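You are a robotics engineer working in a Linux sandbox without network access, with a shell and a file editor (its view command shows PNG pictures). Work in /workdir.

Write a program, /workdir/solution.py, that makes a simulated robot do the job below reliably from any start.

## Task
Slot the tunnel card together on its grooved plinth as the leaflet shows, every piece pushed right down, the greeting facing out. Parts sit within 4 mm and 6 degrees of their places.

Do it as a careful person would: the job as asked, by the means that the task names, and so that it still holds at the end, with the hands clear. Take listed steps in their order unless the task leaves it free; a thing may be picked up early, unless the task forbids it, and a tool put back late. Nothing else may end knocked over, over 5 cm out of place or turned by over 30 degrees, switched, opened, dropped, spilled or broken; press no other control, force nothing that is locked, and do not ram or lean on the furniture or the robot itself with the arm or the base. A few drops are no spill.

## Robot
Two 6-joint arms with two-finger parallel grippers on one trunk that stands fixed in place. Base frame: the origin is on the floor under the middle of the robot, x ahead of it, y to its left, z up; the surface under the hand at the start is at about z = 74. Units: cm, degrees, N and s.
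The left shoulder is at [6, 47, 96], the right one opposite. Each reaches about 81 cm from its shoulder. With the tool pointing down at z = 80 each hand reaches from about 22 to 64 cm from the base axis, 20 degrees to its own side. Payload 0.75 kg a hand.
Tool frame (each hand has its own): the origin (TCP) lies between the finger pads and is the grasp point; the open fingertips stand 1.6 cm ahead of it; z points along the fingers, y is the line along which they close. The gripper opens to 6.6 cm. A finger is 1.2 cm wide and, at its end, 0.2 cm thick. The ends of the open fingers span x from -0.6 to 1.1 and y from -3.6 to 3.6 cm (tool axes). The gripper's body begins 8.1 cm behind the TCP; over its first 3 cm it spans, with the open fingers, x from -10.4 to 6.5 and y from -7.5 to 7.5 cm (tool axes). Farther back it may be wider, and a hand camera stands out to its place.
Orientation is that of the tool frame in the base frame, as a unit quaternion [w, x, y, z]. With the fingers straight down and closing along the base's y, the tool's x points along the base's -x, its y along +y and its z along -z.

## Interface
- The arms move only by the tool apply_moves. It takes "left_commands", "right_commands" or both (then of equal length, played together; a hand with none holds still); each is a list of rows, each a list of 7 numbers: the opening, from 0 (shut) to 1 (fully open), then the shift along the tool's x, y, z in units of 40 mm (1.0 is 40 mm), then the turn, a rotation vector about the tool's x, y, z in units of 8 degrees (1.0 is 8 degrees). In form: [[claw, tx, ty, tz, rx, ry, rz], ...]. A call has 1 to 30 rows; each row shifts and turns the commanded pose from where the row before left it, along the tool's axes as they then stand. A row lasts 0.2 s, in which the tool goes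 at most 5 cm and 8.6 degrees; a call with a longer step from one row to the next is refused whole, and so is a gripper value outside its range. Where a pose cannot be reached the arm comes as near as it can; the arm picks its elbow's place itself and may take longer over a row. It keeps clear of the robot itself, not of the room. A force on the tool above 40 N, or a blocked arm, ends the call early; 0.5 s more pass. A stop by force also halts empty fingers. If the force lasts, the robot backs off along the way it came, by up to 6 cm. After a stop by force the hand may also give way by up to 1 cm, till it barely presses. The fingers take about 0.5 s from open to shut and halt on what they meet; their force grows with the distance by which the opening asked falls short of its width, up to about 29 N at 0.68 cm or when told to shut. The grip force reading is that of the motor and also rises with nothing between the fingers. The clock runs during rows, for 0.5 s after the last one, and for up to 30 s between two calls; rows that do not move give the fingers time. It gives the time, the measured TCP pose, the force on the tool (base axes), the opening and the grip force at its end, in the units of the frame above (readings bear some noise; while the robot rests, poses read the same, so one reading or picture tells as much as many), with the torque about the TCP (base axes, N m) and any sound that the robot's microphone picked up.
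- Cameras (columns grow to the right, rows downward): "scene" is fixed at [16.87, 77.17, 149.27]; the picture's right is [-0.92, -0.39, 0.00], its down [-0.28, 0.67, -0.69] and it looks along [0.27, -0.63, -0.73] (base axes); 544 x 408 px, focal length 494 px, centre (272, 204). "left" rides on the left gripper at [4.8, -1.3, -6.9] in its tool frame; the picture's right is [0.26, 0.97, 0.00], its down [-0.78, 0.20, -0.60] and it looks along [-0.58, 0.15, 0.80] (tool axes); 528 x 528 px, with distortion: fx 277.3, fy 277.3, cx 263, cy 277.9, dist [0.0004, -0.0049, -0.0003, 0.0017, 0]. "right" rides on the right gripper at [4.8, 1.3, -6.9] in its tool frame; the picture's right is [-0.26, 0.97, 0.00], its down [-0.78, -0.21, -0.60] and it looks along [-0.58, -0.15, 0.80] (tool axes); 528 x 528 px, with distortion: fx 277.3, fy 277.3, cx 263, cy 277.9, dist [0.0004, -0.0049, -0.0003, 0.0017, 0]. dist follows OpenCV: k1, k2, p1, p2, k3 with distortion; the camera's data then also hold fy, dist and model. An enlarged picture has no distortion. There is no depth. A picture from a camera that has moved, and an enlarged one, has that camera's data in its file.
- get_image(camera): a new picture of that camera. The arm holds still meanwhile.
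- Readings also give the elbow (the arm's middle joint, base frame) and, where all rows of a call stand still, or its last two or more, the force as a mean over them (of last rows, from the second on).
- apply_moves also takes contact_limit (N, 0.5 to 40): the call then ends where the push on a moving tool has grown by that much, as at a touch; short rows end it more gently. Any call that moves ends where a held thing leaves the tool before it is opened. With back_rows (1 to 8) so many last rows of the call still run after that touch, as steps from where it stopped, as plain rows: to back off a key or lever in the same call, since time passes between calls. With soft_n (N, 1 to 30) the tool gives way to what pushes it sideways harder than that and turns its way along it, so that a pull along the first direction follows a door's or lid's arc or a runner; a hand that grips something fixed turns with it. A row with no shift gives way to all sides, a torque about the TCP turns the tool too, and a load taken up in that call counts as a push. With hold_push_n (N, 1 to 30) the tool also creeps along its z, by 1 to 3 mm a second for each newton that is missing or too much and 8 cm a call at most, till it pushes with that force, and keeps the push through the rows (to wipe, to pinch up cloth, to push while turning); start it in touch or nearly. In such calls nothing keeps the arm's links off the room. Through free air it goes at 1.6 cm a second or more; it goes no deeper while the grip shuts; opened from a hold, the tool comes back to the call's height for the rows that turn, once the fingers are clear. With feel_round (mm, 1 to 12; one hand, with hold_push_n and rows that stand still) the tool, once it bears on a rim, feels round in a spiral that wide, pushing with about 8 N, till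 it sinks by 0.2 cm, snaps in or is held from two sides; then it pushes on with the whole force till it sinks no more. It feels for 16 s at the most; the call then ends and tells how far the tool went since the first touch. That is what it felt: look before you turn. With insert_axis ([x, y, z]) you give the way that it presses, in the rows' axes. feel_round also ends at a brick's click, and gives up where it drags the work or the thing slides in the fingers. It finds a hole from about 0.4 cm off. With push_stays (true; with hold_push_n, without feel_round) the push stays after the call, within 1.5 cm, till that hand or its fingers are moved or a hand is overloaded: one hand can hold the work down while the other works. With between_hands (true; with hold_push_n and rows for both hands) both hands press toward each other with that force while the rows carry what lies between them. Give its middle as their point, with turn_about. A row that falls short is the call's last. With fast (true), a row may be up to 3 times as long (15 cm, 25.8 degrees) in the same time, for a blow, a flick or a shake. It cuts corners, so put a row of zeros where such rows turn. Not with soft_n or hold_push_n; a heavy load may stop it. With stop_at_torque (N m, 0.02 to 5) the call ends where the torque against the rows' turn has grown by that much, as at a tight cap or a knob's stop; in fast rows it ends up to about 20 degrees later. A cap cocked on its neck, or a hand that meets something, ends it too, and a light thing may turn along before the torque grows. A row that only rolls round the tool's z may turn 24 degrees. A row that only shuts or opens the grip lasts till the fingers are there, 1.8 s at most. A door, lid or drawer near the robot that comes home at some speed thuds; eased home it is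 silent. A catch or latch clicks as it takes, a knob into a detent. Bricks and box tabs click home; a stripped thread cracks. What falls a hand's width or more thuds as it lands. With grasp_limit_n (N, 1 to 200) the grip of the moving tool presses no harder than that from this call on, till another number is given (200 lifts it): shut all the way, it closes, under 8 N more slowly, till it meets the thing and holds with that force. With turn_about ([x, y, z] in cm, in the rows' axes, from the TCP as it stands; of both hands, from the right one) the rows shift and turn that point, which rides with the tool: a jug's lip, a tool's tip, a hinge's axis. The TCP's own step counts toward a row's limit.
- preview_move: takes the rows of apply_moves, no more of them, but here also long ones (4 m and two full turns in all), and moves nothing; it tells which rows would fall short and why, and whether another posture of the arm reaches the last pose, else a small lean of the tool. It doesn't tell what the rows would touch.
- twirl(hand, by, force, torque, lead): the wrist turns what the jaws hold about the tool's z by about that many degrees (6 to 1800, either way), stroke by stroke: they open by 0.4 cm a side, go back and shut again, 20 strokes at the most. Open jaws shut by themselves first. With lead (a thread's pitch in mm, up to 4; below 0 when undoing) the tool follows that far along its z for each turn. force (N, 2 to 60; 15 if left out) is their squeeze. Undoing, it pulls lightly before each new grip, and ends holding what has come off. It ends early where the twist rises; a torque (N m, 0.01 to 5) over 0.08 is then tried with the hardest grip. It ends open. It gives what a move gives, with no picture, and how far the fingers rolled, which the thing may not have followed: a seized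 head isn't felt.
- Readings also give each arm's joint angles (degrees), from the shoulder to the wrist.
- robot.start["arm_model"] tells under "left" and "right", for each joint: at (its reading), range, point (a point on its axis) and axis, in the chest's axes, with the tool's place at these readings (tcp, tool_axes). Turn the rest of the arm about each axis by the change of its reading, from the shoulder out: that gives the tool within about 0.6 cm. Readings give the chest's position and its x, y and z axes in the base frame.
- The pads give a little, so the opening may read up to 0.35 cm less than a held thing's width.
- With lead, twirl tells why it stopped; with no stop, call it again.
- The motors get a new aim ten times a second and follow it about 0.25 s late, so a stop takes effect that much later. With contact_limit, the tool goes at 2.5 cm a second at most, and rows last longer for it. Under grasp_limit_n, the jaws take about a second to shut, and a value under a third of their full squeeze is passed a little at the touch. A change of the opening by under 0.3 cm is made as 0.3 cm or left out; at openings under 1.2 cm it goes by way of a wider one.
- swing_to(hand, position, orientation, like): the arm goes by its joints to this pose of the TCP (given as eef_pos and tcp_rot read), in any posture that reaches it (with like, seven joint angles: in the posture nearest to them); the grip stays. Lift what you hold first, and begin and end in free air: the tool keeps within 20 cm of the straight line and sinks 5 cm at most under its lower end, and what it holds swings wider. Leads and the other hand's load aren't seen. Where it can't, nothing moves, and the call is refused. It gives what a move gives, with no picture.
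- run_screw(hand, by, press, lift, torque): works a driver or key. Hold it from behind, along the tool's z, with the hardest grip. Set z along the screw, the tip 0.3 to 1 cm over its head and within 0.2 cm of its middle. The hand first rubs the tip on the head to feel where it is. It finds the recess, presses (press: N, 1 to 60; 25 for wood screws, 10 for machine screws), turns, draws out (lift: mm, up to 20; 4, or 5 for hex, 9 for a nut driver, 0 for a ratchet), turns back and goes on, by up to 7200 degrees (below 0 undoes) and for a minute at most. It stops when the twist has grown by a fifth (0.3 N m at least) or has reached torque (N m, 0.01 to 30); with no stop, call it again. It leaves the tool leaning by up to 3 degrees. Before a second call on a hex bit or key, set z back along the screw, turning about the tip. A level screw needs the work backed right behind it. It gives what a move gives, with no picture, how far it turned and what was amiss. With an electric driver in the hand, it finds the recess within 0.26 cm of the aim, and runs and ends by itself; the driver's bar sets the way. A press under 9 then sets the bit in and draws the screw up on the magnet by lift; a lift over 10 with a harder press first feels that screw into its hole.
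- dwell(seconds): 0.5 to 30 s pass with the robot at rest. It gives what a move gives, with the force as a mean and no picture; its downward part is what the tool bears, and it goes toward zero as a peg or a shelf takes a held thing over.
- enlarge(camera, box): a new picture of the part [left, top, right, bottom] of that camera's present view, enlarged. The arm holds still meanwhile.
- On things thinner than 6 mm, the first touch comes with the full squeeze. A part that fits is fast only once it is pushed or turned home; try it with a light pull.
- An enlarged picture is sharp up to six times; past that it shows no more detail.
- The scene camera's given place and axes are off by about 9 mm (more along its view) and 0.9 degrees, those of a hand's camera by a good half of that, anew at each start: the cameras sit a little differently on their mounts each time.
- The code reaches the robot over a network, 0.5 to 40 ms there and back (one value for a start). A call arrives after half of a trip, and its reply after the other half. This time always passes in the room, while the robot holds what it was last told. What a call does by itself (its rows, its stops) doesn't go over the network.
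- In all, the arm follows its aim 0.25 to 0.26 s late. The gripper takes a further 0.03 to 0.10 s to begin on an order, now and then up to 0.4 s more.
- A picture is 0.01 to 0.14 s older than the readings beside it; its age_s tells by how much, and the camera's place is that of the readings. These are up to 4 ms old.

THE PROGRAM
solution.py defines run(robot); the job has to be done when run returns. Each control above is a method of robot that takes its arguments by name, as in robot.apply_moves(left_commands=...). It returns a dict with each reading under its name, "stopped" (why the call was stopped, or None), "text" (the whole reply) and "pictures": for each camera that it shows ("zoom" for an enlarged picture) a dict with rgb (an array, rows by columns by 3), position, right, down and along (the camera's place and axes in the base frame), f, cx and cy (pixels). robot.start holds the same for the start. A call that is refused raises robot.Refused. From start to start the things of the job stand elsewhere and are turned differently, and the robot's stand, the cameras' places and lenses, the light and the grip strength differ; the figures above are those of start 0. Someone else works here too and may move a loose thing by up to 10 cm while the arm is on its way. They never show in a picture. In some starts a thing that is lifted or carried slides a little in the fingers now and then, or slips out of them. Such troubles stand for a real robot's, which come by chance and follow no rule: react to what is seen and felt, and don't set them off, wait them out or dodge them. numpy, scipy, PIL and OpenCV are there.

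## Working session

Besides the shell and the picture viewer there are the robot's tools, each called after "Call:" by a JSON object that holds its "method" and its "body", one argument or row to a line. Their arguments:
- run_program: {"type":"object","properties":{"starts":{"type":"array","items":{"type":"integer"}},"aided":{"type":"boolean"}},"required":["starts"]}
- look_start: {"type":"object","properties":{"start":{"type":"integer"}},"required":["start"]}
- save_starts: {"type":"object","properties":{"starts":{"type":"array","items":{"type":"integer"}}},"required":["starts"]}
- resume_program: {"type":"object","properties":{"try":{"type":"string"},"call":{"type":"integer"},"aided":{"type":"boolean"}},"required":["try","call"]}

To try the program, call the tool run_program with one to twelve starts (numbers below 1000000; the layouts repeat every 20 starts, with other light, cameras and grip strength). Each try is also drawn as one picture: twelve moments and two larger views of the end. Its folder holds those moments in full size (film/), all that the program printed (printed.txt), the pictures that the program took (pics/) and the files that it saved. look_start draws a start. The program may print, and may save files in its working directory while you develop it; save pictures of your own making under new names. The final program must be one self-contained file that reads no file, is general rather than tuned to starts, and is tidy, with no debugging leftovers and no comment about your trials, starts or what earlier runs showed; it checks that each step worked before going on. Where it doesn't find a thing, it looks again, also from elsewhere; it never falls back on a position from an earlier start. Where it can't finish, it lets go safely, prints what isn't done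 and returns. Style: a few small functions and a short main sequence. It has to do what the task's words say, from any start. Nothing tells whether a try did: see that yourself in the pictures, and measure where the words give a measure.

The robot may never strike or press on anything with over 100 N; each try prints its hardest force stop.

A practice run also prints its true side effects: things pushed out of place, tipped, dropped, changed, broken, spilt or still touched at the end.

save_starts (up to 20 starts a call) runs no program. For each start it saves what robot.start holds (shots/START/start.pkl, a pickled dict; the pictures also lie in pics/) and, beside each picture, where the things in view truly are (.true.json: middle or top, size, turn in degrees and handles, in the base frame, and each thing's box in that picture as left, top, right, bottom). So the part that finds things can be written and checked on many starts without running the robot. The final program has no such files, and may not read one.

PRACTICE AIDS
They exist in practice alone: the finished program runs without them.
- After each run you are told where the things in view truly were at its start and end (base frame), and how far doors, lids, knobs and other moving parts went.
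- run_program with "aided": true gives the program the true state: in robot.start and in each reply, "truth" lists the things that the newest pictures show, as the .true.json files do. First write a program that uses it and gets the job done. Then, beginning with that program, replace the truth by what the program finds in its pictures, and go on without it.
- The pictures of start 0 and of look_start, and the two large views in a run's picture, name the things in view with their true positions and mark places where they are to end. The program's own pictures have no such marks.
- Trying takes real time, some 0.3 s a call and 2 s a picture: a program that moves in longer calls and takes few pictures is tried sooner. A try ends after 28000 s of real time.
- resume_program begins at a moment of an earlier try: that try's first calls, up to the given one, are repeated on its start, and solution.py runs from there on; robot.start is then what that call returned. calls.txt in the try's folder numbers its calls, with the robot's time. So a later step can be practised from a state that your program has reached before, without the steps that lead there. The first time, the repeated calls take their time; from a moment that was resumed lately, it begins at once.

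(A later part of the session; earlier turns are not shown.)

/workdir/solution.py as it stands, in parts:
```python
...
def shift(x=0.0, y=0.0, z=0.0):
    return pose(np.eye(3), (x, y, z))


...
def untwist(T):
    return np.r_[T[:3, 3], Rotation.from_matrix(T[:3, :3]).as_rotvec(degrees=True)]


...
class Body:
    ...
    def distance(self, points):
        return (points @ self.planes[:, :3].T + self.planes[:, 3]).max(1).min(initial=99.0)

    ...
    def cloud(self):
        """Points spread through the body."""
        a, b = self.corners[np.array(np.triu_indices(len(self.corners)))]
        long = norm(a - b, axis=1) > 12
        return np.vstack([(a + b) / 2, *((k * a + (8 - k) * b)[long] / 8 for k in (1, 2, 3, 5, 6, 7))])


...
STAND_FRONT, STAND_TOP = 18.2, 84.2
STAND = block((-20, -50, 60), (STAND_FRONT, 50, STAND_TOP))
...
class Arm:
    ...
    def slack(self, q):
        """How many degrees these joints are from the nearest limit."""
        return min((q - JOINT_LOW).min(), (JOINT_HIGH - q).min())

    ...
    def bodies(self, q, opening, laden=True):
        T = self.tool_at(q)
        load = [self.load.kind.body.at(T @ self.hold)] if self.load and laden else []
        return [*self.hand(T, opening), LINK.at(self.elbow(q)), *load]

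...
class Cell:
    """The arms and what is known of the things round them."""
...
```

Call:
{"method": "run_program", "body": {
  "starts": [103,104,105,106,107,108,109,110,111,112,113,114]
}}

```text
start 103: the program ran to its end; ended at 1255 s after 629 calls; force stops 0; side effects: none; picture: runs/077_start103/film.png
truly, at the start (base frame, cm): grooved plinth middle [33.7, 16.6, 76.3], turned -5.0 degrees; yellow back panel middle [48.0, 50.3, 80.7], turned -90.0 degrees; purple frame middle [38.2, -13.3, 80.7], turned -90.0 degrees; green frame middle [28.7, 50.3, 80.7], turned -90.0 degrees; pink frame middle [47.7, -13.3, 80.7], turned -90.0 degrees; white frame middle [38.2, 50.3, 80.7], turned -90.0 degrees; slotted strip middle [43.0, 35.3, 76.8], turned -90.0 degrees; slotted strip middle [33.5, 35.3, 76.8], turned -90.0 degrees; orange card butterfly middle [29.0, -10.5, 78.1], turned -90.0 degrees; blue card butterfly middle [29.0, 1.5, 78.1], turned -90.0 degrees; greeting plaque middle [41.0, 1.7, 76.9], turned -90.0 degrees; grey project board middle [38.0, 18.5, 75.1], turned -90.0 degrees; tunnel card leaflet middle [64.0, 17.3, 87.3], turned -91.0 degrees
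truly, at the end (base frame, cm): grooved plinth middle [31.3, 16.4, 76.3], turned -90.0 degrees; yellow back panel middle [37.1, 16.4, 81.9], turned -90.0 degrees; purple frame middle [35.1, 16.4, 81.9], turned -90.0 degrees; green frame middle [33.1, 16.4, 81.9], turned -90.0 degrees; pink frame middle [31.1, 16.3, 81.9], turned -90.0 degrees; white frame middle [29.1, 16.3, 81.9], turned -90.0 degrees; slotted strip middle [33.1, 11.2, 87.3], turned 0.0 degrees; slotted strip middle [33.1, 21.5, 87.3], turned 0.0 degrees; orange card butterfly middle [27.1, 21.7, 79.3], turned -90.0 degrees; blue card butterfly middle [27.1, 11.2, 79.3], turned -90.0 degrees; greeting plaque middle [25.1, 16.4, 78.1], turned -90.0 degrees; grey project board middle [37.9, 18.5, 75.1], turned -90.0 degrees

start 104: the program ran to its end; ended at 1136 s after 616 calls; force stops 0; side effects: none; picture: runs/077_start104/film.png
truly, at the start (base frame, cm): grooved plinth middle [46.8, 4.4, 76.3], turned -91.0 degrees; yellow back panel middle [56.4, 36.0, 80.7], turned -91.0 degrees; purple frame middle [45.4, -27.4, 80.7], turned -91.0 degrees; green frame middle [37.1, 36.4, 80.7], turned -91.0 degrees; pink frame middle [54.9, -27.6, 80.7], turned -91.0 degrees; white frame middle [46.6, 36.2, 80.7], turned -91.0 degrees; slotted strip middle [51.1, 21.1, 76.8], turned -91.0 degrees; slotted strip middle [41.6, 21.3, 76.8], turned -91.0 degrees; orange card butterfly middle [36.2, -24.4, 78.1], turned -91.0 degrees; blue card butterfly middle [36.5, -12.4, 78.1], turned -91.0 degrees; greeting plaque middle [48.5, -12.4, 76.9], turned -91.0 degrees; grey project board middle [45.8, 4.4, 75.1], turned -91.0 degrees
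truly, at the end (base frame, cm): grooved plinth middle [38.1, 1.6, 76.3], turned -89.0 degrees; yellow back panel middle [43.8, 1.7, 81.9], turned -88.0 degrees; purple frame middle [41.8, 1.7, 81.9], turned -88.0 degrees; green frame middle [39.8, 1.6, 81.9], turned -88.0 degrees; pink frame middle [37.8, 1.6, 81.9], turned -88.0 degrees; white frame middle [35.8, 1.5, 81.9], turned -89.0 degrees; slotted strip middle [39.9, -3.6, 87.3], turned 1.0 degrees; slotted strip middle [39.6, 6.8, 87.3], turned 1.0 degrees; orange card butterfly middle [33.7, 6.9, 79.3], turned -89.0 degrees; blue card butterfly middle [34.0, -3.7, 79.3], turned -89.0 degrees; greeting plaque middle [32.0, 1.5, 78.1], turned -88.0 degrees

start 105: the program ran to its end; ended at 1340 s after 663 calls; force stops 1, the hardest at 40 N; side effects: none; picture: runs/077_start105/film.png
truly, at the start (base frame, cm): grooved plinth middle [36.1, 3.3, 76.3], turned 101.0 degrees; yellow back panel middle [51.7, 36.2, 80.7], turned -90.0 degrees; purple frame middle [41.9, -27.4, 80.7], turned -90.0 degrees; green frame middle [32.4, 36.2, 80.7], turned -90.0 degrees; pink frame middle [51.4, -27.4, 80.7], turned -90.0 degrees; white frame middle [41.9, 36.2, 80.7], turned -90.0 degrees; slotted strip middle [46.7, 21.2, 76.8], turned -90.0 degrees; slotted strip middle [37.2, 21.2, 76.8], turned -90.0 degrees; orange card butterfly middle [32.7, -24.6, 78.1], turned -90.0 degrees; blue card butterfly middle [32.7, -12.6, 78.1], turned -90.0 degrees; greeting plaque middle [44.7, -12.4, 76.9], turned -90.0 degrees; grey project board middle [41.7, 4.4, 75.1], turned -90.0 degrees; tunnel card leaflet middle [70.5, -2.9, 87.3], turned -83.0 degrees
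truly, at the end (base frame, cm): grooved plinth middle [36.9, 1.6, 76.3], turned -92.0 degrees; yellow back panel middle [42.7, 1.5, 81.9], turned -92.0 degrees; purple frame middle [40.7, 1.5, 81.9], turned -92.0 degrees; green frame middle [38.7, 1.5, 81.9], turned -92.0 degrees; pink frame middle [36.7, 1.7, 81.9], turned -92.0 degrees; white frame middle [34.7, 1.7, 81.9], turned -92.0 degrees; slotted strip middle [38.9, 6.8, 87.3], turned 178.0 degrees; slotted strip middle [38.5, -3.6, 87.3], turned 178.0 degrees; orange card butterfly middle [32.9, 7.0, 79.3], turned -93.0 degrees; blue card butterfly middle [32.6, -3.5, 79.3], turned -92.0 degrees; greeting plaque middle [30.7, 1.8, 78.1], turned -92.0 degrees
Setback: the right arm was held up: stopped in row 4 (right hand): the force on the tool passed its limit at 40 N (the readings are from after the stop); the commanded pose is now the measured one.

start 106: the program ran to its end; ended at 1130 s after 562 calls; force stops 0; side effects: none; picture: runs/077_start106/film.png
truly, at the start (base frame, cm): grooved plinth middle [38.4, 9.2, 76.3], turned -90.0 degrees; yellow back panel middle [47.6, 41.0, 80.7], turned -90.0 degrees; purple frame middle [37.4, -22.6, 80.7], turned -90.0 degrees; green frame middle [28.3, 41.1, 80.7], turned -90.0 degrees; pink frame middle [46.9, -22.6, 80.7], turned -90.0 degrees; white frame middle [37.8, 41.0, 80.7], turned -90.0 degrees; slotted strip middle [42.5, 26.0, 76.8], turned -90.0 degrees; slotted strip middle [33.0, 26.1, 76.8], turned -90.0 degrees; orange card butterfly middle [28.2, -19.7, 78.1], turned -90.0 degrees; blue card butterfly middle [28.3, -7.7, 78.1], turned -90.0 degrees; greeting plaque middle [40.3, -7.6, 76.9], turned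 -90.0 degrees; grey project board middle [37.4, 9.2, 75.1], turned -90.0 degrees; tunnel card leaflet middle [63.8, 7.4, 87.3], turned -93.0 degrees
truly, at the end (base frame, cm): grooved plinth middle [32.3, 6.6, 76.3], turned -92.0 degrees; yellow back panel middle [38.2, 6.5, 81.9], turned -92.0 degrees; purple frame middle [36.1, 6.6, 81.9], turned -92.0 degrees; green frame middle [34.2, 6.6, 81.9], turned -92.0 degrees; pink frame middle [32.2, 6.7, 81.9], turned -92.0 degrees; white frame middle [30.2, 6.7, 81.9], turned -92.0 degrees; slotted strip middle [34.0, 1.4, 87.3], turned -2.0 degrees; slotted strip middle [34.3, 11.8, 87.3], turned -2.0 degrees; orange card butterfly middle [28.3, 12.1, 79.3], turned -92.0 degrees; blue card butterfly middle [28.0, 1.5, 79.3], turned -91.0 degrees; greeting plaque middle [26.1, 6.8, 78.1], turned -91.0 degrees

start 107: the program ran to its end; ended at 1163 s after 578 calls; force stops 0; side effects: none; picture: runs/077_start107/film.png
truly, at the start (base frame, cm): grooved plinth middle [40.5, 17.9, 76.3], turned 170.0 degrees; yellow back panel middle [51.4, 51.0, 80.7], turned -91.0 degrees; purple frame middle [40.9, -12.5, 80.7], turned -91.0 degrees; green frame middle [32.1, 51.2, 80.7], turned -91.0 degrees; pink frame middle [50.4, -12.6, 80.7], turned -91.0 degrees; white frame middle [41.6, 51.1, 80.7], turned -91.0 degrees; slotted strip middle [46.3, 36.1, 76.8], turned -91.0 degrees; slotted strip middle [36.8, 36.2, 76.8], turned -91.0 degrees; orange card butterfly middle [31.8, -9.6, 78.1], turned -91.0 degrees; blue card butterfly middle [31.9, 2.4, 78.1], turned -91.0 degrees; greeting plaque middle [43.9, 2.5, 76.9], turned -91.0 degrees; grey project board middle [41.1,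 19.3, 75.1], turned -91.0 degrees; tunnel card leaflet middle [72.5, 14.6, 87.3], turned -97.0 degrees
truly, at the end (base frame, cm): grooved plinth middle [34.4, 16.0, 76.3], turned -90.0 degrees; yellow back panel middle [40.2, 15.9, 81.9], turned -90.0 degrees; purple frame middle [38.2, 15.9, 81.9], turned -90.0 degrees; green frame middle [36.2, 15.9, 81.9], turned -90.0 degrees; pink frame middle [34.2, 16.0, 81.9], turned -90.0 degrees; white frame middle [32.2, 15.9, 81.9], turned -90.0 degrees; slotted strip middle [36.2, 10.8, 87.3], turned 0.0 degrees; slotted strip middle [36.2, 21.2, 87.3], turned 0.0 degrees; orange card butterfly middle [30.2, 21.3, 79.3], turned -90.0 degrees; blue card butterfly middle [30.2, 10.8, 79.3], turned -90.0 degrees; greeting plaque middle [28.2, 15.9, 78.1], turned -90.0 degrees; grey project board middle [41.0, 19.3, 75.1], turned -91.0 degrees

start 108: the program ran to its end; ended at 1072 s after 535 calls; force stops 0; side effects: fly blue is still touched; picture: runs/077_start108/film.png
truly, at the start (base frame, cm): grooved plinth middle [40.8, 12.0, 76.3], turned -173.0 degrees; yellow back panel middle [46.8, 45.0, 80.7], turned -90.0 degrees; purple frame middle [36.9, -18.5, 80.7], turned -90.0 degrees; green frame middle [27.5, 45.1, 80.7], turned -90.0 degrees; pink frame middle [46.4, -18.6, 80.7], turned -90.0 degrees; white frame middle [37.0, 45.1, 80.7], turned -90.0 degrees; slotted strip middle [41.8, 30.0, 76.8], turned -90.0 degrees; slotted strip middle [32.3, 30.1, 76.8], turned -90.0 degrees; orange card butterfly middle [27.7, -15.7, 78.1], turned -90.0 degrees; blue card butterfly middle [27.7, -3.7, 78.1], turned -90.0 degrees; greeting plaque middle [39.7, -3.6, 76.9], turned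 -90.0 degrees; grey project board middle [36.8, 13.3, 75.1], turned -90.0 degrees; tunnel card leaflet middle [64.4, 13.5, 87.3], turned -85.0 degrees
truly, at the end (base frame, cm): grooved plinth middle [30.5, 11.0, 76.3], turned -91.0 degrees; yellow back panel middle [36.3, 11.0, 81.9], turned -91.0 degrees; purple frame middle [34.3, 11.0, 81.9], turned -91.0 degrees; green frame middle [32.3, 11.1, 81.9], turned -91.0 degrees; pink frame middle [30.3, 11.1, 81.9], turned -91.0 degrees; white frame middle [28.3, 11.1, 81.9], turned -91.0 degrees; slotted strip middle [32.4, 16.2, 87.3], turned -1.0 degrees; slotted strip middle [32.2, 5.9, 87.3], turned -1.0 degrees; orange card butterfly middle [26.4, 16.4, 79.3], turned -91.0 degrees; blue card butterfly middle [26.4, 5.2, 80.6], turned -90.0 degrees; greeting plaque middle [39.4, -3.5, 76.9], turned -90.0 degrees; grey project board middle [36.5, 13.3, 75.1], turned -90.0 degrees; tunnel card leaflet middle [64.4, 13.5, 87.3], turned -85.0 degrees
Setback: the right arm was held up: out of reach.
Setback: the right arm was held up: out of reach.
Setback: the right arm was held up: out of reach.
Setback: the right arm was held up: out of reach.
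Setback: the right arm was held up: out of reach.
Setback: the right arm was held up: out of reach.
Not done: blue butterfly, greeting plaque
Setback: the right arm was held up: out of reach.
Setback: the right arm was held up: out of reach.
Setback: the right arm was held up: out of reach.
Setback: the right arm was held up: out of reach.
Setback: the right arm was held up: out of reach.
Setback: the right arm was held up: out of reach.
Not done: taking the hands away

start 109: the program ran to its end; ended at 1123 s after 568 calls; force stops 0; side effects: none; picture: runs/077_start109/film.png
truly, at the start (base frame, cm): grooved plinth middle [38.0, 2.9, 76.3], turned -90.0 degrees; yellow back panel middle [47.0, 34.8, 80.7], turned -90.0 degrees; purple frame middle [37.3, -28.9, 80.7], turned -90.0 degrees; green frame middle [27.7, 34.7, 80.7], turned -90.0 degrees; pink frame middle [46.8, -28.8, 80.7], turned -90.0 degrees; white frame middle [37.2, 34.7, 80.7], turned -90.0 degrees; slotted strip middle [42.0, 19.7, 76.8], turned -90.0 degrees; slotted strip middle [32.5, 19.7, 76.8], turned -90.0 degrees; orange card butterfly middle [28.1, -26.1, 78.1], turned -90.0 degrees; blue card butterfly middle [28.0, -14.1, 78.1], turned -90.0 degrees; greeting plaque middle [40.0, -13.9, 76.9], turned -90.0 degrees; grey project board middle [37.0, 2.9, 75.1], turned -90.0 degrees; tunnel card leaflet middle [65.1, 3.2, 87.3], turned -85.0 degrees
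truly, at the end (base frame, cm): grooved plinth middle [31.2, 0.2, 76.3], turned -87.0 degrees; yellow back panel middle [37.0, 0.5, 81.9], turned -87.0 degrees; purple frame middle [35.0, 0.4, 81.9], turned -87.0 degrees; green frame middle [33.0, 0.3, 81.9], turned -87.0 degrees; pink frame middle [31.0, 0.2, 81.9], turned -87.0 degrees; white frame middle [29.0, 0.1, 81.9], turned -87.0 degrees; slotted strip middle [32.7, 5.5, 87.3], turned 3.0 degrees; slotted strip middle [33.3, -4.8, 87.3], turned -177.0 degrees; orange card butterfly middle [26.7, 5.2, 79.3], turned -87.0 degrees; blue card butterfly middle [27.3, -5.3, 79.3], turned -87.0 degrees; greeting plaque middle [25.0, -0.1, 78.1], turned -87.0 degrees

start 110: the program ran to its end; ended at 1151 s after 571 calls; force stops 0; side effects: none; picture: runs/077_start110/film.png
truly, at the start (base frame, cm): grooved plinth middle [45.2, 19.2, 76.3], turned -10.0 degrees; yellow back panel middle [51.5, 50.9, 80.7], turned -91.0 degrees; purple frame middle [40.1, -12.4, 80.7], turned -91.0 degrees; green frame middle [32.3, 51.4, 80.7], turned -91.0 degrees; pink frame middle [49.6, -12.7, 80.7], turned -91.0 degrees; white frame middle [41.7, 51.2, 80.7], turned -91.0 degrees; slotted strip middle [46.2, 36.0, 76.8], turned -91.0 degrees; slotted strip middle [36.7, 36.3, 76.8], turned -91.0 degrees; orange card butterfly middle [31.0, -9.4, 78.1], turned -91.0 degrees; blue card butterfly middle [31.3, 2.6, 78.1], turned -91.0 degrees; greeting plaque middle [43.3, 2.5, 76.9], turned -91.0 degrees; grey project board middle [40.7, 19.4, 75.1], turned -91.0 degrees; tunnel card leaflet middle [71.6, 13.6, 87.3], turned -93.0 degrees
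truly, at the end (base frame, cm): grooved plinth middle [35.3, 16.8, 76.3], turned -93.0 degrees; yellow back panel middle [41.1, 16.5, 81.9], turned -93.0 degrees; purple frame middle [39.1, 16.6, 81.9], turned -93.0 degrees; green frame middle [37.1, 16.7, 81.9], turned -93.0 degrees; pink frame middle [35.1, 16.8, 81.9], turned -93.0 degrees; white frame middle [33.1, 16.9, 81.9], turned -93.0 degrees; slotted strip middle [36.9, 11.6, 87.3], turned -3.0 degrees; slotted strip middle [37.3, 21.9, 87.3], turned -3.0 degrees; orange card butterfly middle [31.4, 22.3, 79.3], turned -93.0 degrees; blue card butterfly middle [30.9, 11.7, 79.3], turned -93.0 degrees; greeting plaque middle [29.1, 17.0, 78.1], turned -92.0 degrees; grey project board middle [40.5, 19.3, 75.1], turned -92.0 degrees

start 111: the program ran to its end; ended at 1233 s after 654 calls; force stops 0; side effects: none; picture: runs/077_start111/film.png
truly, at the start (base frame, cm): grooved plinth middle [44.9, 13.4, 76.3], turned -9.0 degrees; yellow back panel middle [57.7, 45.1, 80.7], turned -91.0 degrees; purple frame middle [47.4, -18.4, 80.7], turned -91.0 degrees; green frame middle [38.4, 45.2, 80.7], turned -91.0 degrees; pink frame middle [56.8, -18.5, 80.7], turned -91.0 degrees; white frame middle [47.9, 45.2, 80.7], turned -91.0 degrees; slotted strip middle [52.6, 30.1, 76.8], turned -91.0 degrees; slotted strip middle [43.1, 30.2, 76.8], turned -91.0 degrees; orange card butterfly middle [38.2, -15.5, 78.1], turned -91.0 degrees; blue card butterfly middle [38.3, -3.5, 78.1], turned -91.0 degrees; greeting plaque middle [50.3, -3.5, 76.9], turned -91.0 degrees; grey project board middle [47.4, 13.4, 75.1], turned -91.0 degrees
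truly, at the end (base frame, cm): grooved plinth middle [41.8, 11.4, 76.3], turned -87.0 degrees; yellow back panel middle [47.6, 11.6, 81.9], turned -88.0 degrees; purple frame middle [45.6, 11.5, 81.9], turned -88.0 degrees; green frame middle [43.6, 11.4, 81.9], turned -88.0 degrees; pink frame middle [41.6, 11.4, 81.9], turned -88.0 degrees; white frame middle [39.6, 11.3, 81.9], turned -88.0 degrees; slotted strip middle [43.8, 6.3, 87.3], turned -178.0 degrees; slotted strip middle [43.3, 16.6, 87.3], turned -178.0 degrees; orange card butterfly middle [37.3, 16.5, 79.3], turned -87.0 degrees; blue card butterfly middle [37.8, 6.0, 79.3], turned -87.0 degrees; greeting plaque middle [35.6, 11.1, 78.1], turned -88.0 degrees; grey project board middle [47.4, 13.3, 75.1], turned -91.0 degrees

start 112: the program ran to its end; ended at 1169 s after 518 calls; force stops 0; side effects: none; picture: runs/077_start112/film.png
truly, at the start (base frame, cm): grooved plinth middle [39.9, 9.6, 76.3], turned 27.0 degrees; yellow back panel middle [47.2, 41.1, 80.7], turned -91.0 degrees; purple frame middle [36.1, -22.3, 80.7], turned -91.0 degrees; green frame middle [27.9, 41.5, 80.7], turned -91.0 degrees; pink frame middle [45.5, -22.5, 80.7], turned -91.0 degrees; white frame middle [37.3, 41.3, 80.7], turned -91.0 degrees; slotted strip middle [41.8, 26.2, 76.8], turned -91.0 degrees; slotted strip middle [32.3, 26.4, 76.8], turned -91.0 degrees; orange card butterfly middle [26.9, -19.3, 78.1], turned -91.0 degrees; blue card butterfly middle [27.1, -7.3, 78.1], turned -91.0 degrees; greeting plaque middle [39.1, -7.4, 76.9], turned -91.0 degrees; grey project board middle [36.5, 9.5, 75.1], turned -91.0 degrees; tunnel card leaflet middle [64.4, 7.8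, 87.3], turned -95.0 degrees
truly, at the end (base frame, cm): grooved plinth middle [29.3, 6.1, 76.3], turned -87.0 degrees; yellow back panel middle [35.1, 6.3, 81.9], turned -87.0 degrees; purple frame middle [33.1, 6.2, 81.9], turned -87.0 degrees; green frame middle [31.1, 6.1, 81.9], turned -87.0 degrees; pink frame middle [29.2, 6.0, 81.9], turned -87.0 degrees; white frame middle [27.1, 5.9, 81.9], turned -87.0 degrees; slotted strip middle [30.9, 11.3, 87.3], turned 3.0 degrees; slotted strip middle [31.4, 0.9, 87.3], turned -177.0 degrees; orange card butterfly middle [26.5, -19.2, 78.1], turned -91.0 degrees; blue card butterfly middle [27.0, -7.3, 78.1], turned -91.0 degrees; greeting plaque middle [39.0, -7.4, 76.9], turned -91.0 degrees; grey project board middle [36.4, 9.5, 75.1], turned -91.0 degrees
Setback: no way to seat the orange butterfly.
Setback: no way to seat the orange butterfly.
Setback: no way to seat the orange butterfly.
Setback: no way to seat the orange butterfly.
Setback: no way to seat the orange butterfly.
Setback: no way to seat the orange butterfly.
Not done: orange butterfly, blue butterfly, greeting plaque

start 113: the program ran to its end; ended at 1261 s after 624 calls; force stops 0; side effects: none; picture: runs/077_start113/film.png
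truly, at the start (base frame, cm): grooved plinth middle [45.7, 2.8, 76.3], turned 161.0 degrees; yellow back panel middle [58.0, 35.3, 80.7], turned -90.0 degrees; purple frame middle [48.2, -28.3, 80.7], turned -90.0 degrees; green frame middle [38.7, 35.3, 80.7], turned -90.0 degrees; pink frame middle [57.7, -28.3, 80.7], turned -90.0 degrees; white frame middle [48.2, 35.3, 80.7], turned -90.0 degrees; slotted strip middle [53.0, 20.3, 76.8], turned -90.0 degrees; slotted strip middle [43.5, 20.3, 76.8], turned -90.0 degrees; orange card butterfly middle [39.0, -25.5, 78.1], turned -90.0 degrees; blue card butterfly middle [39.0, -13.5, 78.1], turned -90.0 degrees; greeting plaque middle [51.0, -13.3, 76.9], turned -90.0 degrees; grey project board middle [48.0, 3.5, 75.1], turned -90.0 degrees
truly, at the end (base frame, cm): grooved plinth middle [40.0, 0.2, 76.3], turned -90.0 degrees; yellow back panel middle [45.8, 0.1, 81.9], turned -90.0 degrees; purple frame middle [43.8, 0.1, 81.9], turned -90.0 degrees; green frame middle [41.8, 0.1, 81.9], turned -90.0 degrees; pink frame middle [39.8, 0.1, 81.9], turned -90.0 degrees; white frame middle [37.8, 0.1, 81.9], turned -90.0 degrees; slotted strip middle [41.8, 5.3, 87.3], turned 0.0 degrees; slotted strip middle [41.8, -5.1, 87.3], turned 0.0 degrees; orange card butterfly middle [35.8, 5.6, 79.3], turned -90.0 degrees; blue card butterfly middle [35.8, -5.1, 79.3], turned -90.0 degrees; greeting plaque middle [33.8, 0.2, 78.1], turned -90.0 degrees

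start 114: the program ran to its end; ended at 1027 s after 543 calls; force stops 0; side effects: none; picture: runs/077_start114/film.png
truly, at the start (base frame, cm): grooved plinth middle [38.0, -1.0, 76.3], turned -90.0 degrees; yellow back panel middle [47.1, 30.7, 80.7], turned -90.0 degrees; purple frame middle [37.2, -32.8, 80.7], turned -90.0 degrees; green frame middle [27.8, 30.8, 80.7], turned -90.0 degrees; pink frame middle [46.6, -32.9, 80.7], turned -90.0 degrees; white frame middle [37.3, 30.8, 80.7], turned -90.0 degrees; slotted strip middle [42.1, 15.7, 76.8], turned -90.0 degrees; slotted strip middle [32.6, 15.8, 76.8], turned -90.0 degrees; orange card butterfly middle [27.9, -30.0, 78.1], turned -90.0 degrees; blue card butterfly middle [28.0, -18.0, 78.1], turned -90.0 degrees; greeting plaque middle [40.0, -17.9, 76.9], turned -90.0 degrees; grey project board middle [37.0, -1.0, 75.1], turned -90.0 degrees; tunnel card leaflet middle [67.1, -4.8, 87.3], turned -98.0 degrees
truly, at the end (base frame, cm): grooved plinth middle [32.6, 0.4, 76.3], turned -93.0 degrees; yellow back panel middle [38.5, 0.1, 81.9], turned -93.0 degrees; purple frame middle [36.5, 0.2, 81.9], turned -93.0 degrees; green frame middle [34.5, 0.3, 81.9], turned -93.0 degrees; pink frame middle [32.5, 0.4, 81.9], turned -93.0 degrees; white frame middle [30.5, 0.5, 81.9], turned -93.0 degrees; slotted strip middle [34.2, -4.8, 87.3], turned 177.0 degrees; slotted strip middle [34.7, 5.5, 87.3], turned 177.0 degrees; orange card butterfly middle [28.7, 5.9, 79.3], turned -93.0 degrees; blue card butterfly middle [28.2, -4.7, 79.3], turned -93.0 degrees; greeting plaque middle [26.5, 0.7, 78.1], turned -93.0 degrees
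```

```bash
cd /workdir && tail -30 runs/077_start108/calls.txt | cut -c1-420; cat dev/mkany.sh; cat dev/build.sh; ls dev
```

```text
494 1027.8 s apply_moves
495 1030.4 s apply_moves
496 1033.1 s apply_moves
497 1035.7 s apply_moves
498 1038.2 s apply_moves
499 1040.9 s apply_moves
500 1043.5 s apply_moves
501 1046.2 s apply_moves
502 1047.2 s apply_moves
503 1047.2 s enlarge
504 1047.3 s enlarge
505 1049.1 s apply_moves
506 1050.6 s apply_moves
507 1052.2 s apply_moves
508 1053.7 s apply_moves
509 1055.3 s apply_moves
510 1056.4 s apply_moves
511 1058.0 s apply_moves
512 1058.7 s apply_moves
513 1063.8 s apply_moves
514 1064.5 s apply_moves
515 1065.3 s apply_moves
516 1066.0 s apply_moves
517 1066.8 s apply_moves
518 1067.6 s apply_moves
519 1068.4 s apply_moves
520 1069.2 s apply_moves
521 1069.9 s apply_moves
522 1070.7 s apply_moves
523 1071.5 s apply_moves
#!/bin/bash
# usage: mkany.sh [N pieces] [extra file] -> solution.py that resumes from whichever checkpoint matches the robot's state
cd /workdir; cat dev/full.py > dev/res.py; [ -n "$2" ] && cat dev/$2.py >> dev/res.py; cat >> dev/res.py <<G
def run(robot):
    import glob
    def miss(f):
        d=pickle.load(open(f,'rb')); r=max((a['reply'] for a in d['arms']),key=lambda r:r['time'])
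        return sum(norm(np.subtract(r[s+'_eef_pos'],robot.start[s+'_eef_pos'])) for s in ('left','right'))+abs(r['time']-robot.start['time'])/50
    f=min((f for f in glob.glob('/workdir/runs/*/ck_*.pkl') if int(f.split('/')[3][:3])>=39),key=miss); print(f[14:],round(miss(f),2))
    cell=restore(robot,f); PROXY[:]=[cell.robot]
    def job():
        try:
            for piece in [p for p in cell.pieces if p.state!='seated'][:${1:-1}]: persist(cell,seat,piece)
        except Trouble as t: print('Not done',t)
        persist(cell,withdraw)
    logged(job,robot)
G
dev/build.sh res
#!/bin/bash
cd /workdir; if [ -n "$1" ]; then cat src/*.py dev/devlib.py dev/$1.py > solution.py; else cat src/*.py > solution.py; fi; python3 -m py_compile solution.py && wc -l solution.py
build.sh
cal0.pkl
cal13.pkl
cal3.pkl
devlib.py
e1.py
e2.py
e3.py
e4.py
e5.py
ed.py
final_1300.py
full.py
holders.pkl
hs.py
lib0.py
lib1.py
m1.py
m2.py
m3.py
m4.py
mkany.sh
mkres.sh
mont.py
off.py
pl.pkl
res.py
sh.py
slides.py
st.py
t1.py
t10.py
t11.py
t12.py
t13.py
t14.py
t15.py
t16.py
t17.py
t18.py
t19.py
t2.py
t20.py
t21.py
t22.py
t23.py
t3.py
t4.py
t5.py
t6.py
t7.py
t8.py
t9.py
tr.sh
var.py
vis0.py
vis1.py
x1.py
x10.py
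x11.py
x12.py
x13.py
x14.py
x15.py
x16.py
x17.py
x2.py
x3.py
x4.py
x5.py
x6.py
x7.py
x8.py
x9.py
```

View /workdir/runs/077_start108/film.png

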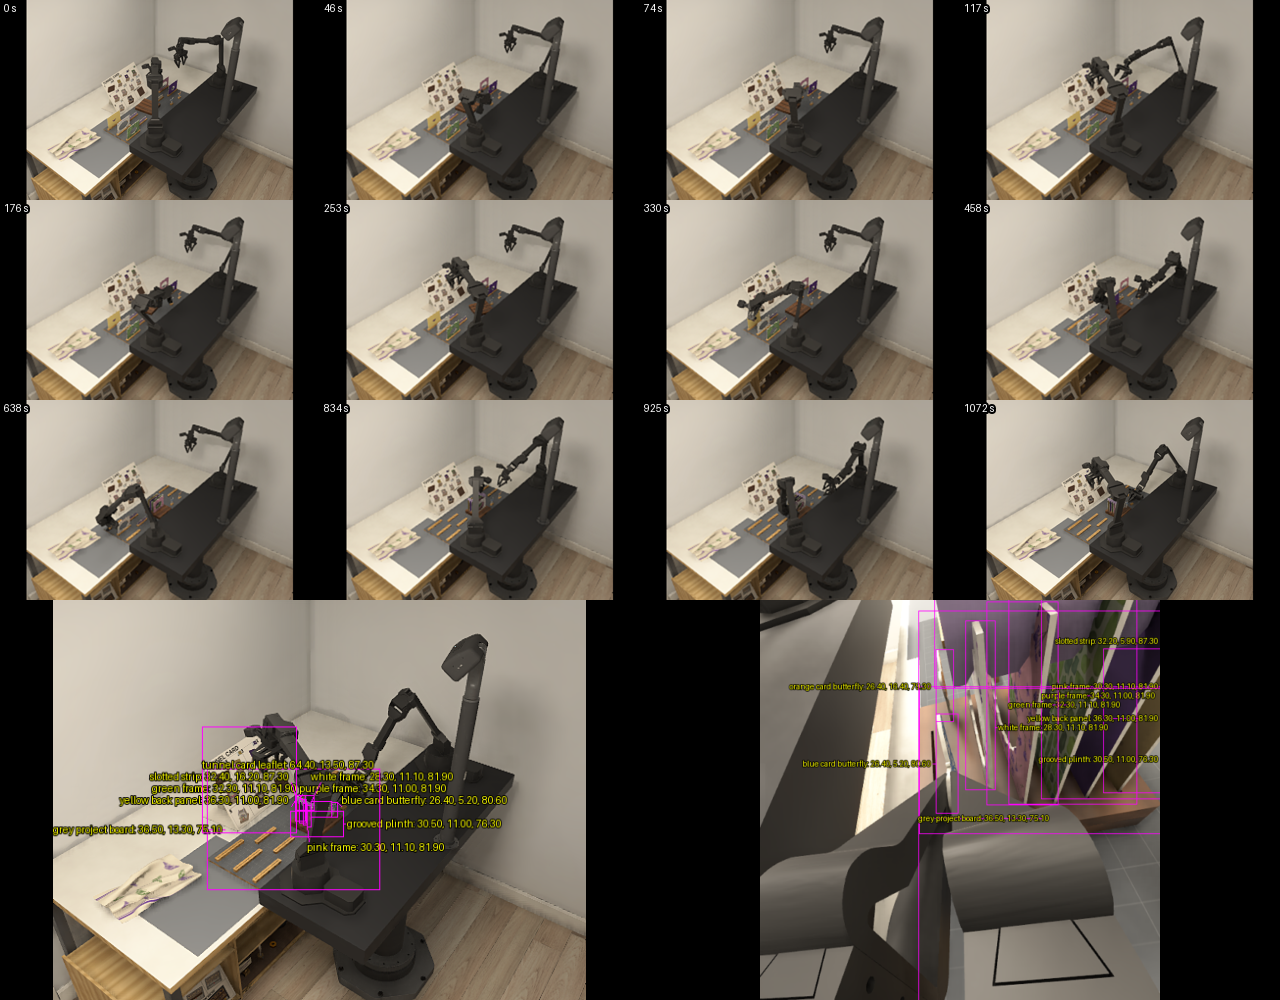

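```bash
cd /workdir && sed -n 505,540p runs/077_start108/calls.txt | cut -c1-300; cat dev/devlib.py; cat dev/full.py; cat dev/off.py; cat dev/t9.py
```

```text
505 1049.1 s apply_moves
506 1050.6 s apply_moves
507 1052.2 s apply_moves
508 1053.7 s apply_moves
509 1055.3 s apply_moves
510 1056.4 s apply_moves
511 1058.0 s apply_moves
512 1058.7 s apply_moves
513 1063.8 s apply_moves
514 1064.5 s apply_moves
515 1065.3 s apply_moves
516 1066.0 s apply_moves
517 1066.8 s apply_moves
518 1067.6 s apply_moves
519 1068.4 s apply_moves
520 1069.2 s apply_moves
521 1069.9 s apply_moves
522 1070.7 s apply_moves
523 1071.5 s apply_moves


# ---- dev only
import os, pickle, time, sys
from PIL import Image
np.set_printoptions(precision=2, suppress=True, linewidth=170)
class Proxy:
    def __init__(s, robot, n=0): s._r=robot; s.n=n; s.start=robot.start; s.Refused=robot.Refused; s.truth=robot.start.get('truth')
    def __getattr__(s, name):
        f=getattr(s._r,name)
        def call(**kw):
            r=f(**kw); s.n+=1
            if r.get('truth'): s.truth=r['truth']
            return r
        return call
def freeze(o):
    if isinstance(o,(list,tuple)): return type(o)(freeze(x) for x in o)
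    if isinstance(o,dict): return {k:freeze(v) for k,v in o.items()}
    if isinstance(o,Proxy): return None
    if isinstance(o,Arm): return ('@arm',o.side)
    if type(o).__name__ in ('View','Body','Piece','Fit'): return ('@obj',type(o).__name__,freeze({k:v for k,v in o.__dict__.items() if k not in('kind',)}))
    return o
def thaw(o,cell=None):
    if isinstance(o,tuple) and len(o) and isinstance(o[0],str):
        if o[0]=='@arm': return cell.arms[o[1]=='right']
        if o[0]=='@obj':
            c=globals()[o[1]]; x=c.__new__(c); x.__dict__.update(thaw(o[2],cell))
            if o[1]=='Piece': x.kind=KINDS[PIECES[x.name][0]]
            return x
    if isinstance(o,(list,tuple)): return type(o)(thaw(x,cell) for x in o)
    if isinstance(o,dict): return {k:thaw(v,cell) for k,v in o.items()}
    return o
def checkpoint(cell,name):
    d=dict(n=cell.robot.n,cell=freeze({k:v for k,v in cell.__dict__.items() if k!='arms'}),arms=[freeze(a.__dict__) for a in cell.arms])
    pickle.dump(d,open(f'ck_{name}.pkl','wb')); print('CHECKPOINT',name,cell.robot.n)
def restore(robot,path):
    d=pickle.load(open(path,'rb')); cell=Cell.__new__(Cell); cell.arms=[Arm.__new__(Arm),Arm.__new__(Arm)]
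    for a,x in zip(cell.arms,d['arms']): a.__dict__.update(thaw(x,cell))
    cell.__dict__.update(thaw(d['cell'],cell))
    cell.robot=Proxy(robot,d['n']) if robot else None
    cell.__dict__.setdefault('last_moved',cell.arms[0])
    for a in cell.arms: a.robot=cell.robot
    return cell
def keep(name,view):
    pickle.dump(freeze(view),open(name+'.pkl','wb')); Image.fromarray(view.rgb.astype('uint8')).save(name+'.png')
def load(path): return thaw(pickle.load(open(path,'rb')))
def draw(view,items,name,blockers=(),k=2):
    im=cv2.resize(view.rgb.astype('uint8'),None,fx=k,fy=k,interpolation=cv2.INTER_CUBIC)
    for shape,T in items:
        e=shape.edges(apply(inv(T),view.camera[:3,3])); P=apply(T,e[:,:3]); ok=view.sees(P,blockers)
        for p in (view.pixels(P)[ok]+.5)*k-.5: cv2.circle(im,tuple(int(round(c*16)) for c in p),14,(0,255,0),-1,cv2.LINE_AA,4)
    Image.fromarray(im).save(name)
def true(cell,name,k=0):
    return [t for t in cell.robot.truth if name in t['name']][k]
import traceback
_run=run; _seat=seat; _look=Arm.look; CELL=[]; SEEN={}
def tpose(t):
    return shift(*t['centre'])@turn('z',t['yaw'])
def report(cell):
    tr=cell.robot.truth
    if not tr: return ''
    P=[t for t in tr if 'plinth' in t['name']]
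    if not P: return 'no plinth'
    P=shift(z=1.2)@tpose(P[0]); out=[]
    for p in cell.pieces:
        c=[t for t in tr if t['name'].split()[0]==p.name.split()[0] or ('strip' in p.name and 'strip' in t['name'])]
        if not c: out.append(p.name[:3]+'?'); continue
        want=apply(p.seat,(0,p.kind.height/2,0)); e,t=min(((apply(inv(P),t['centre'])-want,t) for t in c),key=lambda x:norm(x[0]))
        yaw=wrap(t['yaw']-heading(P@p.seat)); yaw=wrap(2*yaw)/2 if 'strip' in p.name else yaw
        out.append(f"{p.name[:3]} {norm(e):.2f}"+(f"{e}" if 0.2<norm(e)<3 else '')+(f" t{t['tilt']}" if t['tilt']>1 else '')+(f" y{yaw:.0f}" if abs(yaw)>2.5 else ''))
    return ' '.join(out)
def seat(cell,piece):
    CELL[:]=[cell]; k=SEEN[piece.name]=SEEN.get(piece.name,0)+1; checkpoint(cell,piece.name[:5].strip()+('' if k==1 else str(k))); _seat(cell,piece)
def look(s,*a):
    v=_look(s,*a); v.rgb=np.asarray(v.rgb,'uint8'); pickle.dump(freeze(v),open(f'v{s.robot.n}.pkl','wb'))
    if s.robot.truth: open('truth.txt','a').write(f"{s.robot.n} "+'; '.join(f"{t['name'][:6]} {t['centre']} {t['yaw']} {t['tilt']}" for t in s.robot.truth if 'yaw' in t and 'tilt' in t and 'centre' in t)+'\n')
    return v
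Arm.look=look
def after(name,f):
    g=globals()[name]
    def w(*a,**k):
        r=g(*a,**k); f(r,sys._getframe(1),*a,**k); return r
    globals()[name]=w
def _f(r,fr,views,shape,guess,spread,blockers=()):
    who=fr.f_code.co_name
    if who=='<listcomp>': who=fr.f_back.f_code.co_name
    if who=='nearest_fit': print(f'{r.share:.2f}',end=' ')
    elif who=='locate_piece': print('L',round(r.share,2),untwist(inv(guess)@r.pose))
    elif who=='seat_view': print('P',round(r.least,2),untwist(inv(guess)@r.pose)[[0,1,5]],end=' ')
after('fit',_f)
after('nearest_fit',lambda r,fr,v,s,guess,*a:print('d',untwist(inv(guess)@r.pose),end=' '))
after('measure',lambda r,fr,cell,arm,*a:print('at',untwist(r),cell.robot.n))
after('inspect',lambda r,fr,cell,w,p:print('INSPECT',feet(p,inv(cell.plinth@p.seat)@p.pose).ravel(),p.state,cell.robot.n))
after('slot_in',lambda r,fr,*a:print('CATCH',r))
after('calibrate',lambda r,fr,cell:print('cal',cell.robot.n,*(a.errors for a in cell.arms),sep='\n'))
after('match_board',lambda r,fr,*a:print('board',untwist(r[0])[[0,1,5]],round(r[1],2)))
after('push_plinth',lambda r,fr,cell,g:print('push',untwist(inv(cell.board)@cell.plinth)[[0,1,5]],cell.robot.n))
after('close_on',lambda r,fr,cell,g,p,T:print('closed',untwist(inv(T@g.tool)@g.arm.tool)[:3],g.arm.width,cell.robot.n))
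def _d(g):
    t=apply(g.tool,(0,0,TIP)); return f"{g.arm.side[0]}{t[0]:+.1f}/{np.degrees(np.arctan2(-g.tool[0,2],-g.tool[1,2])):+.0f}{'c' if g.tool[0,0]>0 else 'h'}"
after('plan',lambda r,fr,cell,p:print('\n==',p.name,p.state,*map(_d,r[0]),round(r[0][-1].cost,2),r[0][-1].side,r[0][-1].short,cell.robot.n))
after('show',lambda r,fr,cell,a:print('shown',cell.robot.n))
_move=Arm.move
def move(s,*a,**k):
    _move(s,*a,**k); fr=sys._getframe(1); who=fr.f_code.co_name; L=fr.f_locals
    if who in('slot_in','sweep','rub') and not(who=='slot_in' and 0): print(('|' if who=='slot_in' else ' ')+','.join('%.0f'%c for c in 100*L['toe'].place),end='')
    if who=='lower': print((inv(L['seat'])@s.carried)[:3,3],end='')
    if who=='lock_frames': print('c',(inv(L['cell'].plinth@L['piece'].seat)@s.carried)[:3,3],end='')
Arm.move=move
_Trouble_init=Trouble.__init__
def _ti(s,*a):
    _Trouble_init(s,*a); print('\nRAISED',' < '.join(f.name for f in traceback.extract_stack()[-2:-9:-1]),PROXY[0].n if PROXY else '')
Trouble.__init__=_ti; PROXY=[]
def logged(job,robot):
    out=sys.stdout; log=open('log.txt','w'); sys.stdout=log
    try: job()
    except SystemExit: pass
    except Exception as e:
        traceback.print_exc(file=log); print('Not done: CRASH',repr(e))
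    finally:
        sys.stdout=out; log.close(); t=open('log.txt').read().split('\n')
        print('\n'.join([l[l.find('Setback'):][9:150] for l in t if 'Setback' in l]+[l[l.find('Not done'):] for l in t if 'Not done' in l]))
        if CELL and robot.start.get('truth') is not None:
            CELL[0].robot.get_image(camera='scene'); r=report(CELL[0]); print(r); open('log.txt','a').write('REPORT '+r+'\n')
def run(robot):
    PROXY[:]=[Proxy(robot)]; logged(lambda:_run(PROXY[0]),robot)
_travel=Cell.travel
def travel(s,arm,goal,opening):
    _travel(s,arm,goal,opening); open('sag.txt','a').write(' '.join('%.3f'%x for x in (arm.sign,bool(arm.load),*arm.aim,*(arm.command-arm.joints)))+'\n')
Cell.travel=travel
import glob
exec(''.join(open(f).read() for f in sorted(glob.glob('/workdir/src/*.py')))+open('/workdir/dev/devlib.py').read())
def grid(view,T,half,scale,step=1.0):
    im=np.nan_to_num(view.plan(T,half,scale)); im=(255*(im/255)**.75).astype('uint8')[::-1].copy(); ov=im.copy()
    H,W=im.shape[:2]
    for x in np.arange(-int(half[0]),half[0],step):
        u=int(round((x+half[0])*scale-.5)); cv2.line(ov,(u,0),(u,H),(255,0,0) if x==0 else (0,255,255),1); cv2.putText(im,'%g'%x,(u+2,12),0,.4,(255,255,0))
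    for y in np.arange(-int(half[1]),half[1],step):
        v=int(round((half[1]-y)*scale-.5)); cv2.line(ov,(0,v),(W,v),(255,0,0) if y==0 else (0,255,255),1); cv2.putText(im,'%g'%y,(2,v-2),0,.4,(255,255,0))
    return cv2.addWeighted(im,.7,ov,.3,0)
def stack(ims,name='/workdir/pics/a.png',cols=1):
    h=max(i.shape[0] for i in ims); w=max(i.shape[1] for i in ims)
    if cols==1: out=np.vstack([np.pad(i,((0,4),(0,w-i.shape[1]),(0,0))) for i in ims])
    else:
        ims=[np.pad(i,((0,h+4-i.shape[0]),(0,w+4-i.shape[1]),(0,0))) for i in ims]; ims+=[ims[0]*0]*(-len(ims)%cols)
        out=np.vstack([np.hstack(ims[k:k+cols]) for k in range(0,len(ims),cols)])
    Image.fromarray(out).save(name)
import json
def layout(s):
    class Rb: pass
    rb=Rb(); rb.start=pickle.load(open(f'/workdir/shots/{s}/start.pkl','rb')); T={}
    for f in glob.glob(f'/workdir/shots/{s}/pics/*.true.json'):
        for t in json.load(open(f))['things']: T[t['name']]=t
    cell=Cell(rb); b=T['grey project board']; p=T['grooved plinth']
    cell.board=shift(*b['centre'])@turn('z',b['yaw']); cell.plinth=shift(*p['centre'][:2],77.5)@turn('z',p['yaw'])
    cell.pieces=[Piece(n,shift(*HOLDERS[k][1:])) for n,k in zip(PIECES,(0,4,2,3,1,5,6,9,8,7))]
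    for q in cell.pieces: q.holder=cell.board@q.berth; q.pose=q.holder@UPRIGHT
    for a in cell.arms: a.joints=a.aim=HOME
    return cell
exec(open('/workdir/dev/off.py').read())
def desc(g):
    t=apply(g.tool,(0,0,TIP)); return f"{g.arm.side[0]}{t[0]:+.1f}/{np.degrees(np.arctan2(-g.tool[0,2],-g.tool[1,2])):+.0f}{'c' if g.tool[0,0]>0 else 'h'}"
TOE_ANGLE=float(os.environ.get('TIP',8))
rng=np.random.default_rng(int(sys.argv[1]) if len(sys.argv)>1 else 0); k=len(sys.argv)>1
for s in range(20):
    cell=layout(s); cell.plinth=cell.board@shift(np.clip(cell.board[1,3],-2,3.5)+k*rng.uniform(-1.5,1.5),np.clip(33.5 - cell.board[0, 3], -5.5, -2)+k*rng.uniform(-3,1),2.4)@turn('z',k*rng.uniform(-6,6)); row=[]; t0=time.time()
    for a in cell.arms: a.errors=k*rng.normal(size=18)*ERROR_SPREAD
    for p in cell.pieces:
        try: r=plan(cell,p)
        except Trouble: r=None
        if r is None: row.append('NONE')
        else:
            b=r[0][-1]; p.seat=b.seat
            row.append(f"{len(r[0])}"+desc(b)[0]+desc(b)[2:5]+desc(b)[-3:]+("S" if b.short else "")+f" {b.cost:.1f}") if p.kind.lean else 0
        p.state='seated'
    print(s,' '.join(row),round(time.time()-t0))
```

```bash
cd /workdir && cat > dev/y1.py <<'E'
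np.set_printoptions(precision=2, suppress=True, linewidth=170)
def run(robot):
    print(robot.start['text'][:900]); print(robot.start['stopped'])
    cell=Cell(robot); arm=cell.arms[1]
    print(arm.joints, arm.slack(arm.joints)); print(arm.tool)
    for b,n in zip(arm.bodies(arm.joints,0),'f f rail housing wrist cam link'.split()):
        x,_,z=b.corners.T; print(n, np.maximum(x-STAND_FRONT,z-STAND_TOP).min().round(2), STAND.distance(b.cloud()).round(2))
    for d in ((0,0,0),(0,0,.5),(0,0,3),(1,0,0),(0,0,-1)):
        w=untwist(inv(arm.tool)@shift(*d)@arm.tool)
        print(d, robot.preview_move(right_commands=[[0,*(w[:3]/4),0,0,0]])['text'][:500])
E
cat src/*.py dev/y1.py > solution.py
```

```text
(no output)
```

Call:
{"method": "resume_program", "body": {
  "try": "077_start108",
  "call": 512
}}

```text
start 108: the program crashed; ended at 1059 s after 0 calls; force stops 0; side effects: fly blue is still touched; picture: runs/078_start108/film.png
truly, at the start (base frame, cm): grooved plinth middle [40.8, 12.0, 76.3], turned -173.0 degrees; yellow back panel middle [46.8, 45.0, 80.7], turned -90.0 degrees; purple frame middle [36.9, -18.5, 80.7], turned -90.0 degrees; green frame middle [27.5, 45.1, 80.7], turned -90.0 degrees; pink frame middle [46.4, -18.6, 80.7], turned -90.0 degrees; white frame middle [37.0, 45.1, 80.7], turned -90.0 degrees; slotted strip middle [41.8, 30.0, 76.8], turned -90.0 degrees; slotted strip middle [32.3, 30.1, 76.8], turned -90.0 degrees; orange card butterfly middle [27.7, -15.7, 78.1], turned -90.0 degrees; blue card butterfly middle [27.7, -3.7, 78.1], turned -90.0 degrees; greeting plaque middle [39.7, -3.6, 76.9], turned -90.0 degrees; grey project board middle [36.8, 13.3, 75.1], turned -90.0 degrees; tunnel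 card leaflet middle [64.4, 13.5, 87.3], turned -85.0 degrees
truly, at the end (base frame, cm): grooved plinth middle [30.5, 11.0, 76.3], turned -91.0 degrees; yellow back panel middle [36.3, 11.0, 81.9], turned -91.0 degrees; purple frame middle [34.3, 11.0, 81.9], turned -91.0 degrees; green frame middle [32.3, 11.1, 81.9], turned -91.0 degrees; pink frame middle [30.3, 11.1, 81.9], turned -91.0 degrees; white frame middle [28.3, 11.1, 81.9], turned -91.0 degrees; slotted strip middle [32.4, 16.2, 87.3], turned -1.0 degrees; slotted strip middle [32.2, 5.9, 87.3], turned -1.0 degrees; orange card butterfly middle [26.4, 16.4, 79.3], turned -91.0 degrees; blue card butterfly middle [26.4, 5.0, 80.6], turned -90.0 degrees; greeting plaque middle [39.4, -3.5, 76.9], turned -90.0 degrees; grey project board middle [36.5, 13.3, 75.1], turned -90.0 degrees; tunnel card leaflet middle [64.4, 13.5, 87.3], turned -85.0 degrees
time: 1058.7
left_eef_pos: [15.72, 15.14, 95.16]
left_tcp_rot: [0.329, 0.184, 0.926, 0.037]
left_wrist_force: [0.6, -0.5, -0.5]
left_moment: [-0.06, -0.02, 0.02]
left_width: 5.98
left_finger_force: 0.1
left_joint angles: [95.0, -1.5, 0.0, 122.3, -42.8, 66.5, 92.8]
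left_elbow: [5.5, 41.79, 126.1]
right_eef_pos: [24.8, 2.51, 81.99]
right_tcp_rot: [-0.374, 0.569, 0.614, 0.4]
right_wrist_force: [-1.8, -5.1, 2.0]
right_moment: [0.27, 0.02, 0.11]
right_width: 0.12
right_finger_force: 23.3
right_joint angles: [58.8, 36.5, 0.0, 116.0, 136.8, 44.4, 16.0]
right_elbow: [17.7, -27.61, 116.61]
right hand out of reach, approached as far as the arm can: row 1 (row 1: the arm would meet the robot's body; short by 1.5 cm and 2.0 degrees)
right joints allow a turn about the tool's z of: [30.0, -190.0]
chest position: [-0.01, -0.01, 96.01]
chest axes: [[1.0, 0.0, 0.0], [0.0, 1.0, 0.0], [0.0, 0.0, 1.0]]
None
Traceback (most recent call last):
  File "solution.py", line 1638, in run
    cell=Cell(robot); arm=cell.arms[1]
  File "solution.py", line 663, in __init__
    self.arms = [Arm(robot, "left"), Arm(robot, "right")]
                 ~~~^^^^^^^^^^^^^^^
  File "solution.py", line 138, in __init__
    self.lens = robot.start["pictures"][side]
                ~~~~~~~~~~~~~~~~~~~~~~~^^^^^^
KeyError: 'left'
```

```bash
cd /workdir && cat > dev/y1.py <<'E'
np.set_printoptions(precision=2, suppress=True, linewidth=170)
def run(robot):
    robot.start['pictures']={s:robot.get_image(camera=s)['pictures'][s] for s in ('left','right')}
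    cell=Cell(robot); arm=cell.arms[1]
    print(arm.joints, arm.slack(arm.joints)); print(arm.tool)
    for b,n in zip(arm.bodies(arm.joints,0),'f f rail housing wrist cam link'.split()):
        x,_,z=b.corners.T; print(n, np.maximum(x-STAND_FRONT,z-STAND_TOP).min().round(2), STAND.distance(b.cloud()).round(2), b.corners[np.maximum(x-STAND_FRONT,z-STAND_TOP).argmin()])
    for d in ((0,0,0),(0,0,.5),(0,0,1),(0,0,2),(0,0,3),(.3,0,0),(.6,0,0),(1,0,0),(2,0,0),(0,0,-1),(0,-1,0)):
        w=untwist(inv(arm.tool)@shift(*d)@arm.tool)
        print(d, robot.preview_move(right_commands=[[0,*(w[:3]/4),0,0,0]])['text'][:300])
E
cat src/*.py dev/y1.py > solution.py
```

```text
(no output)
```

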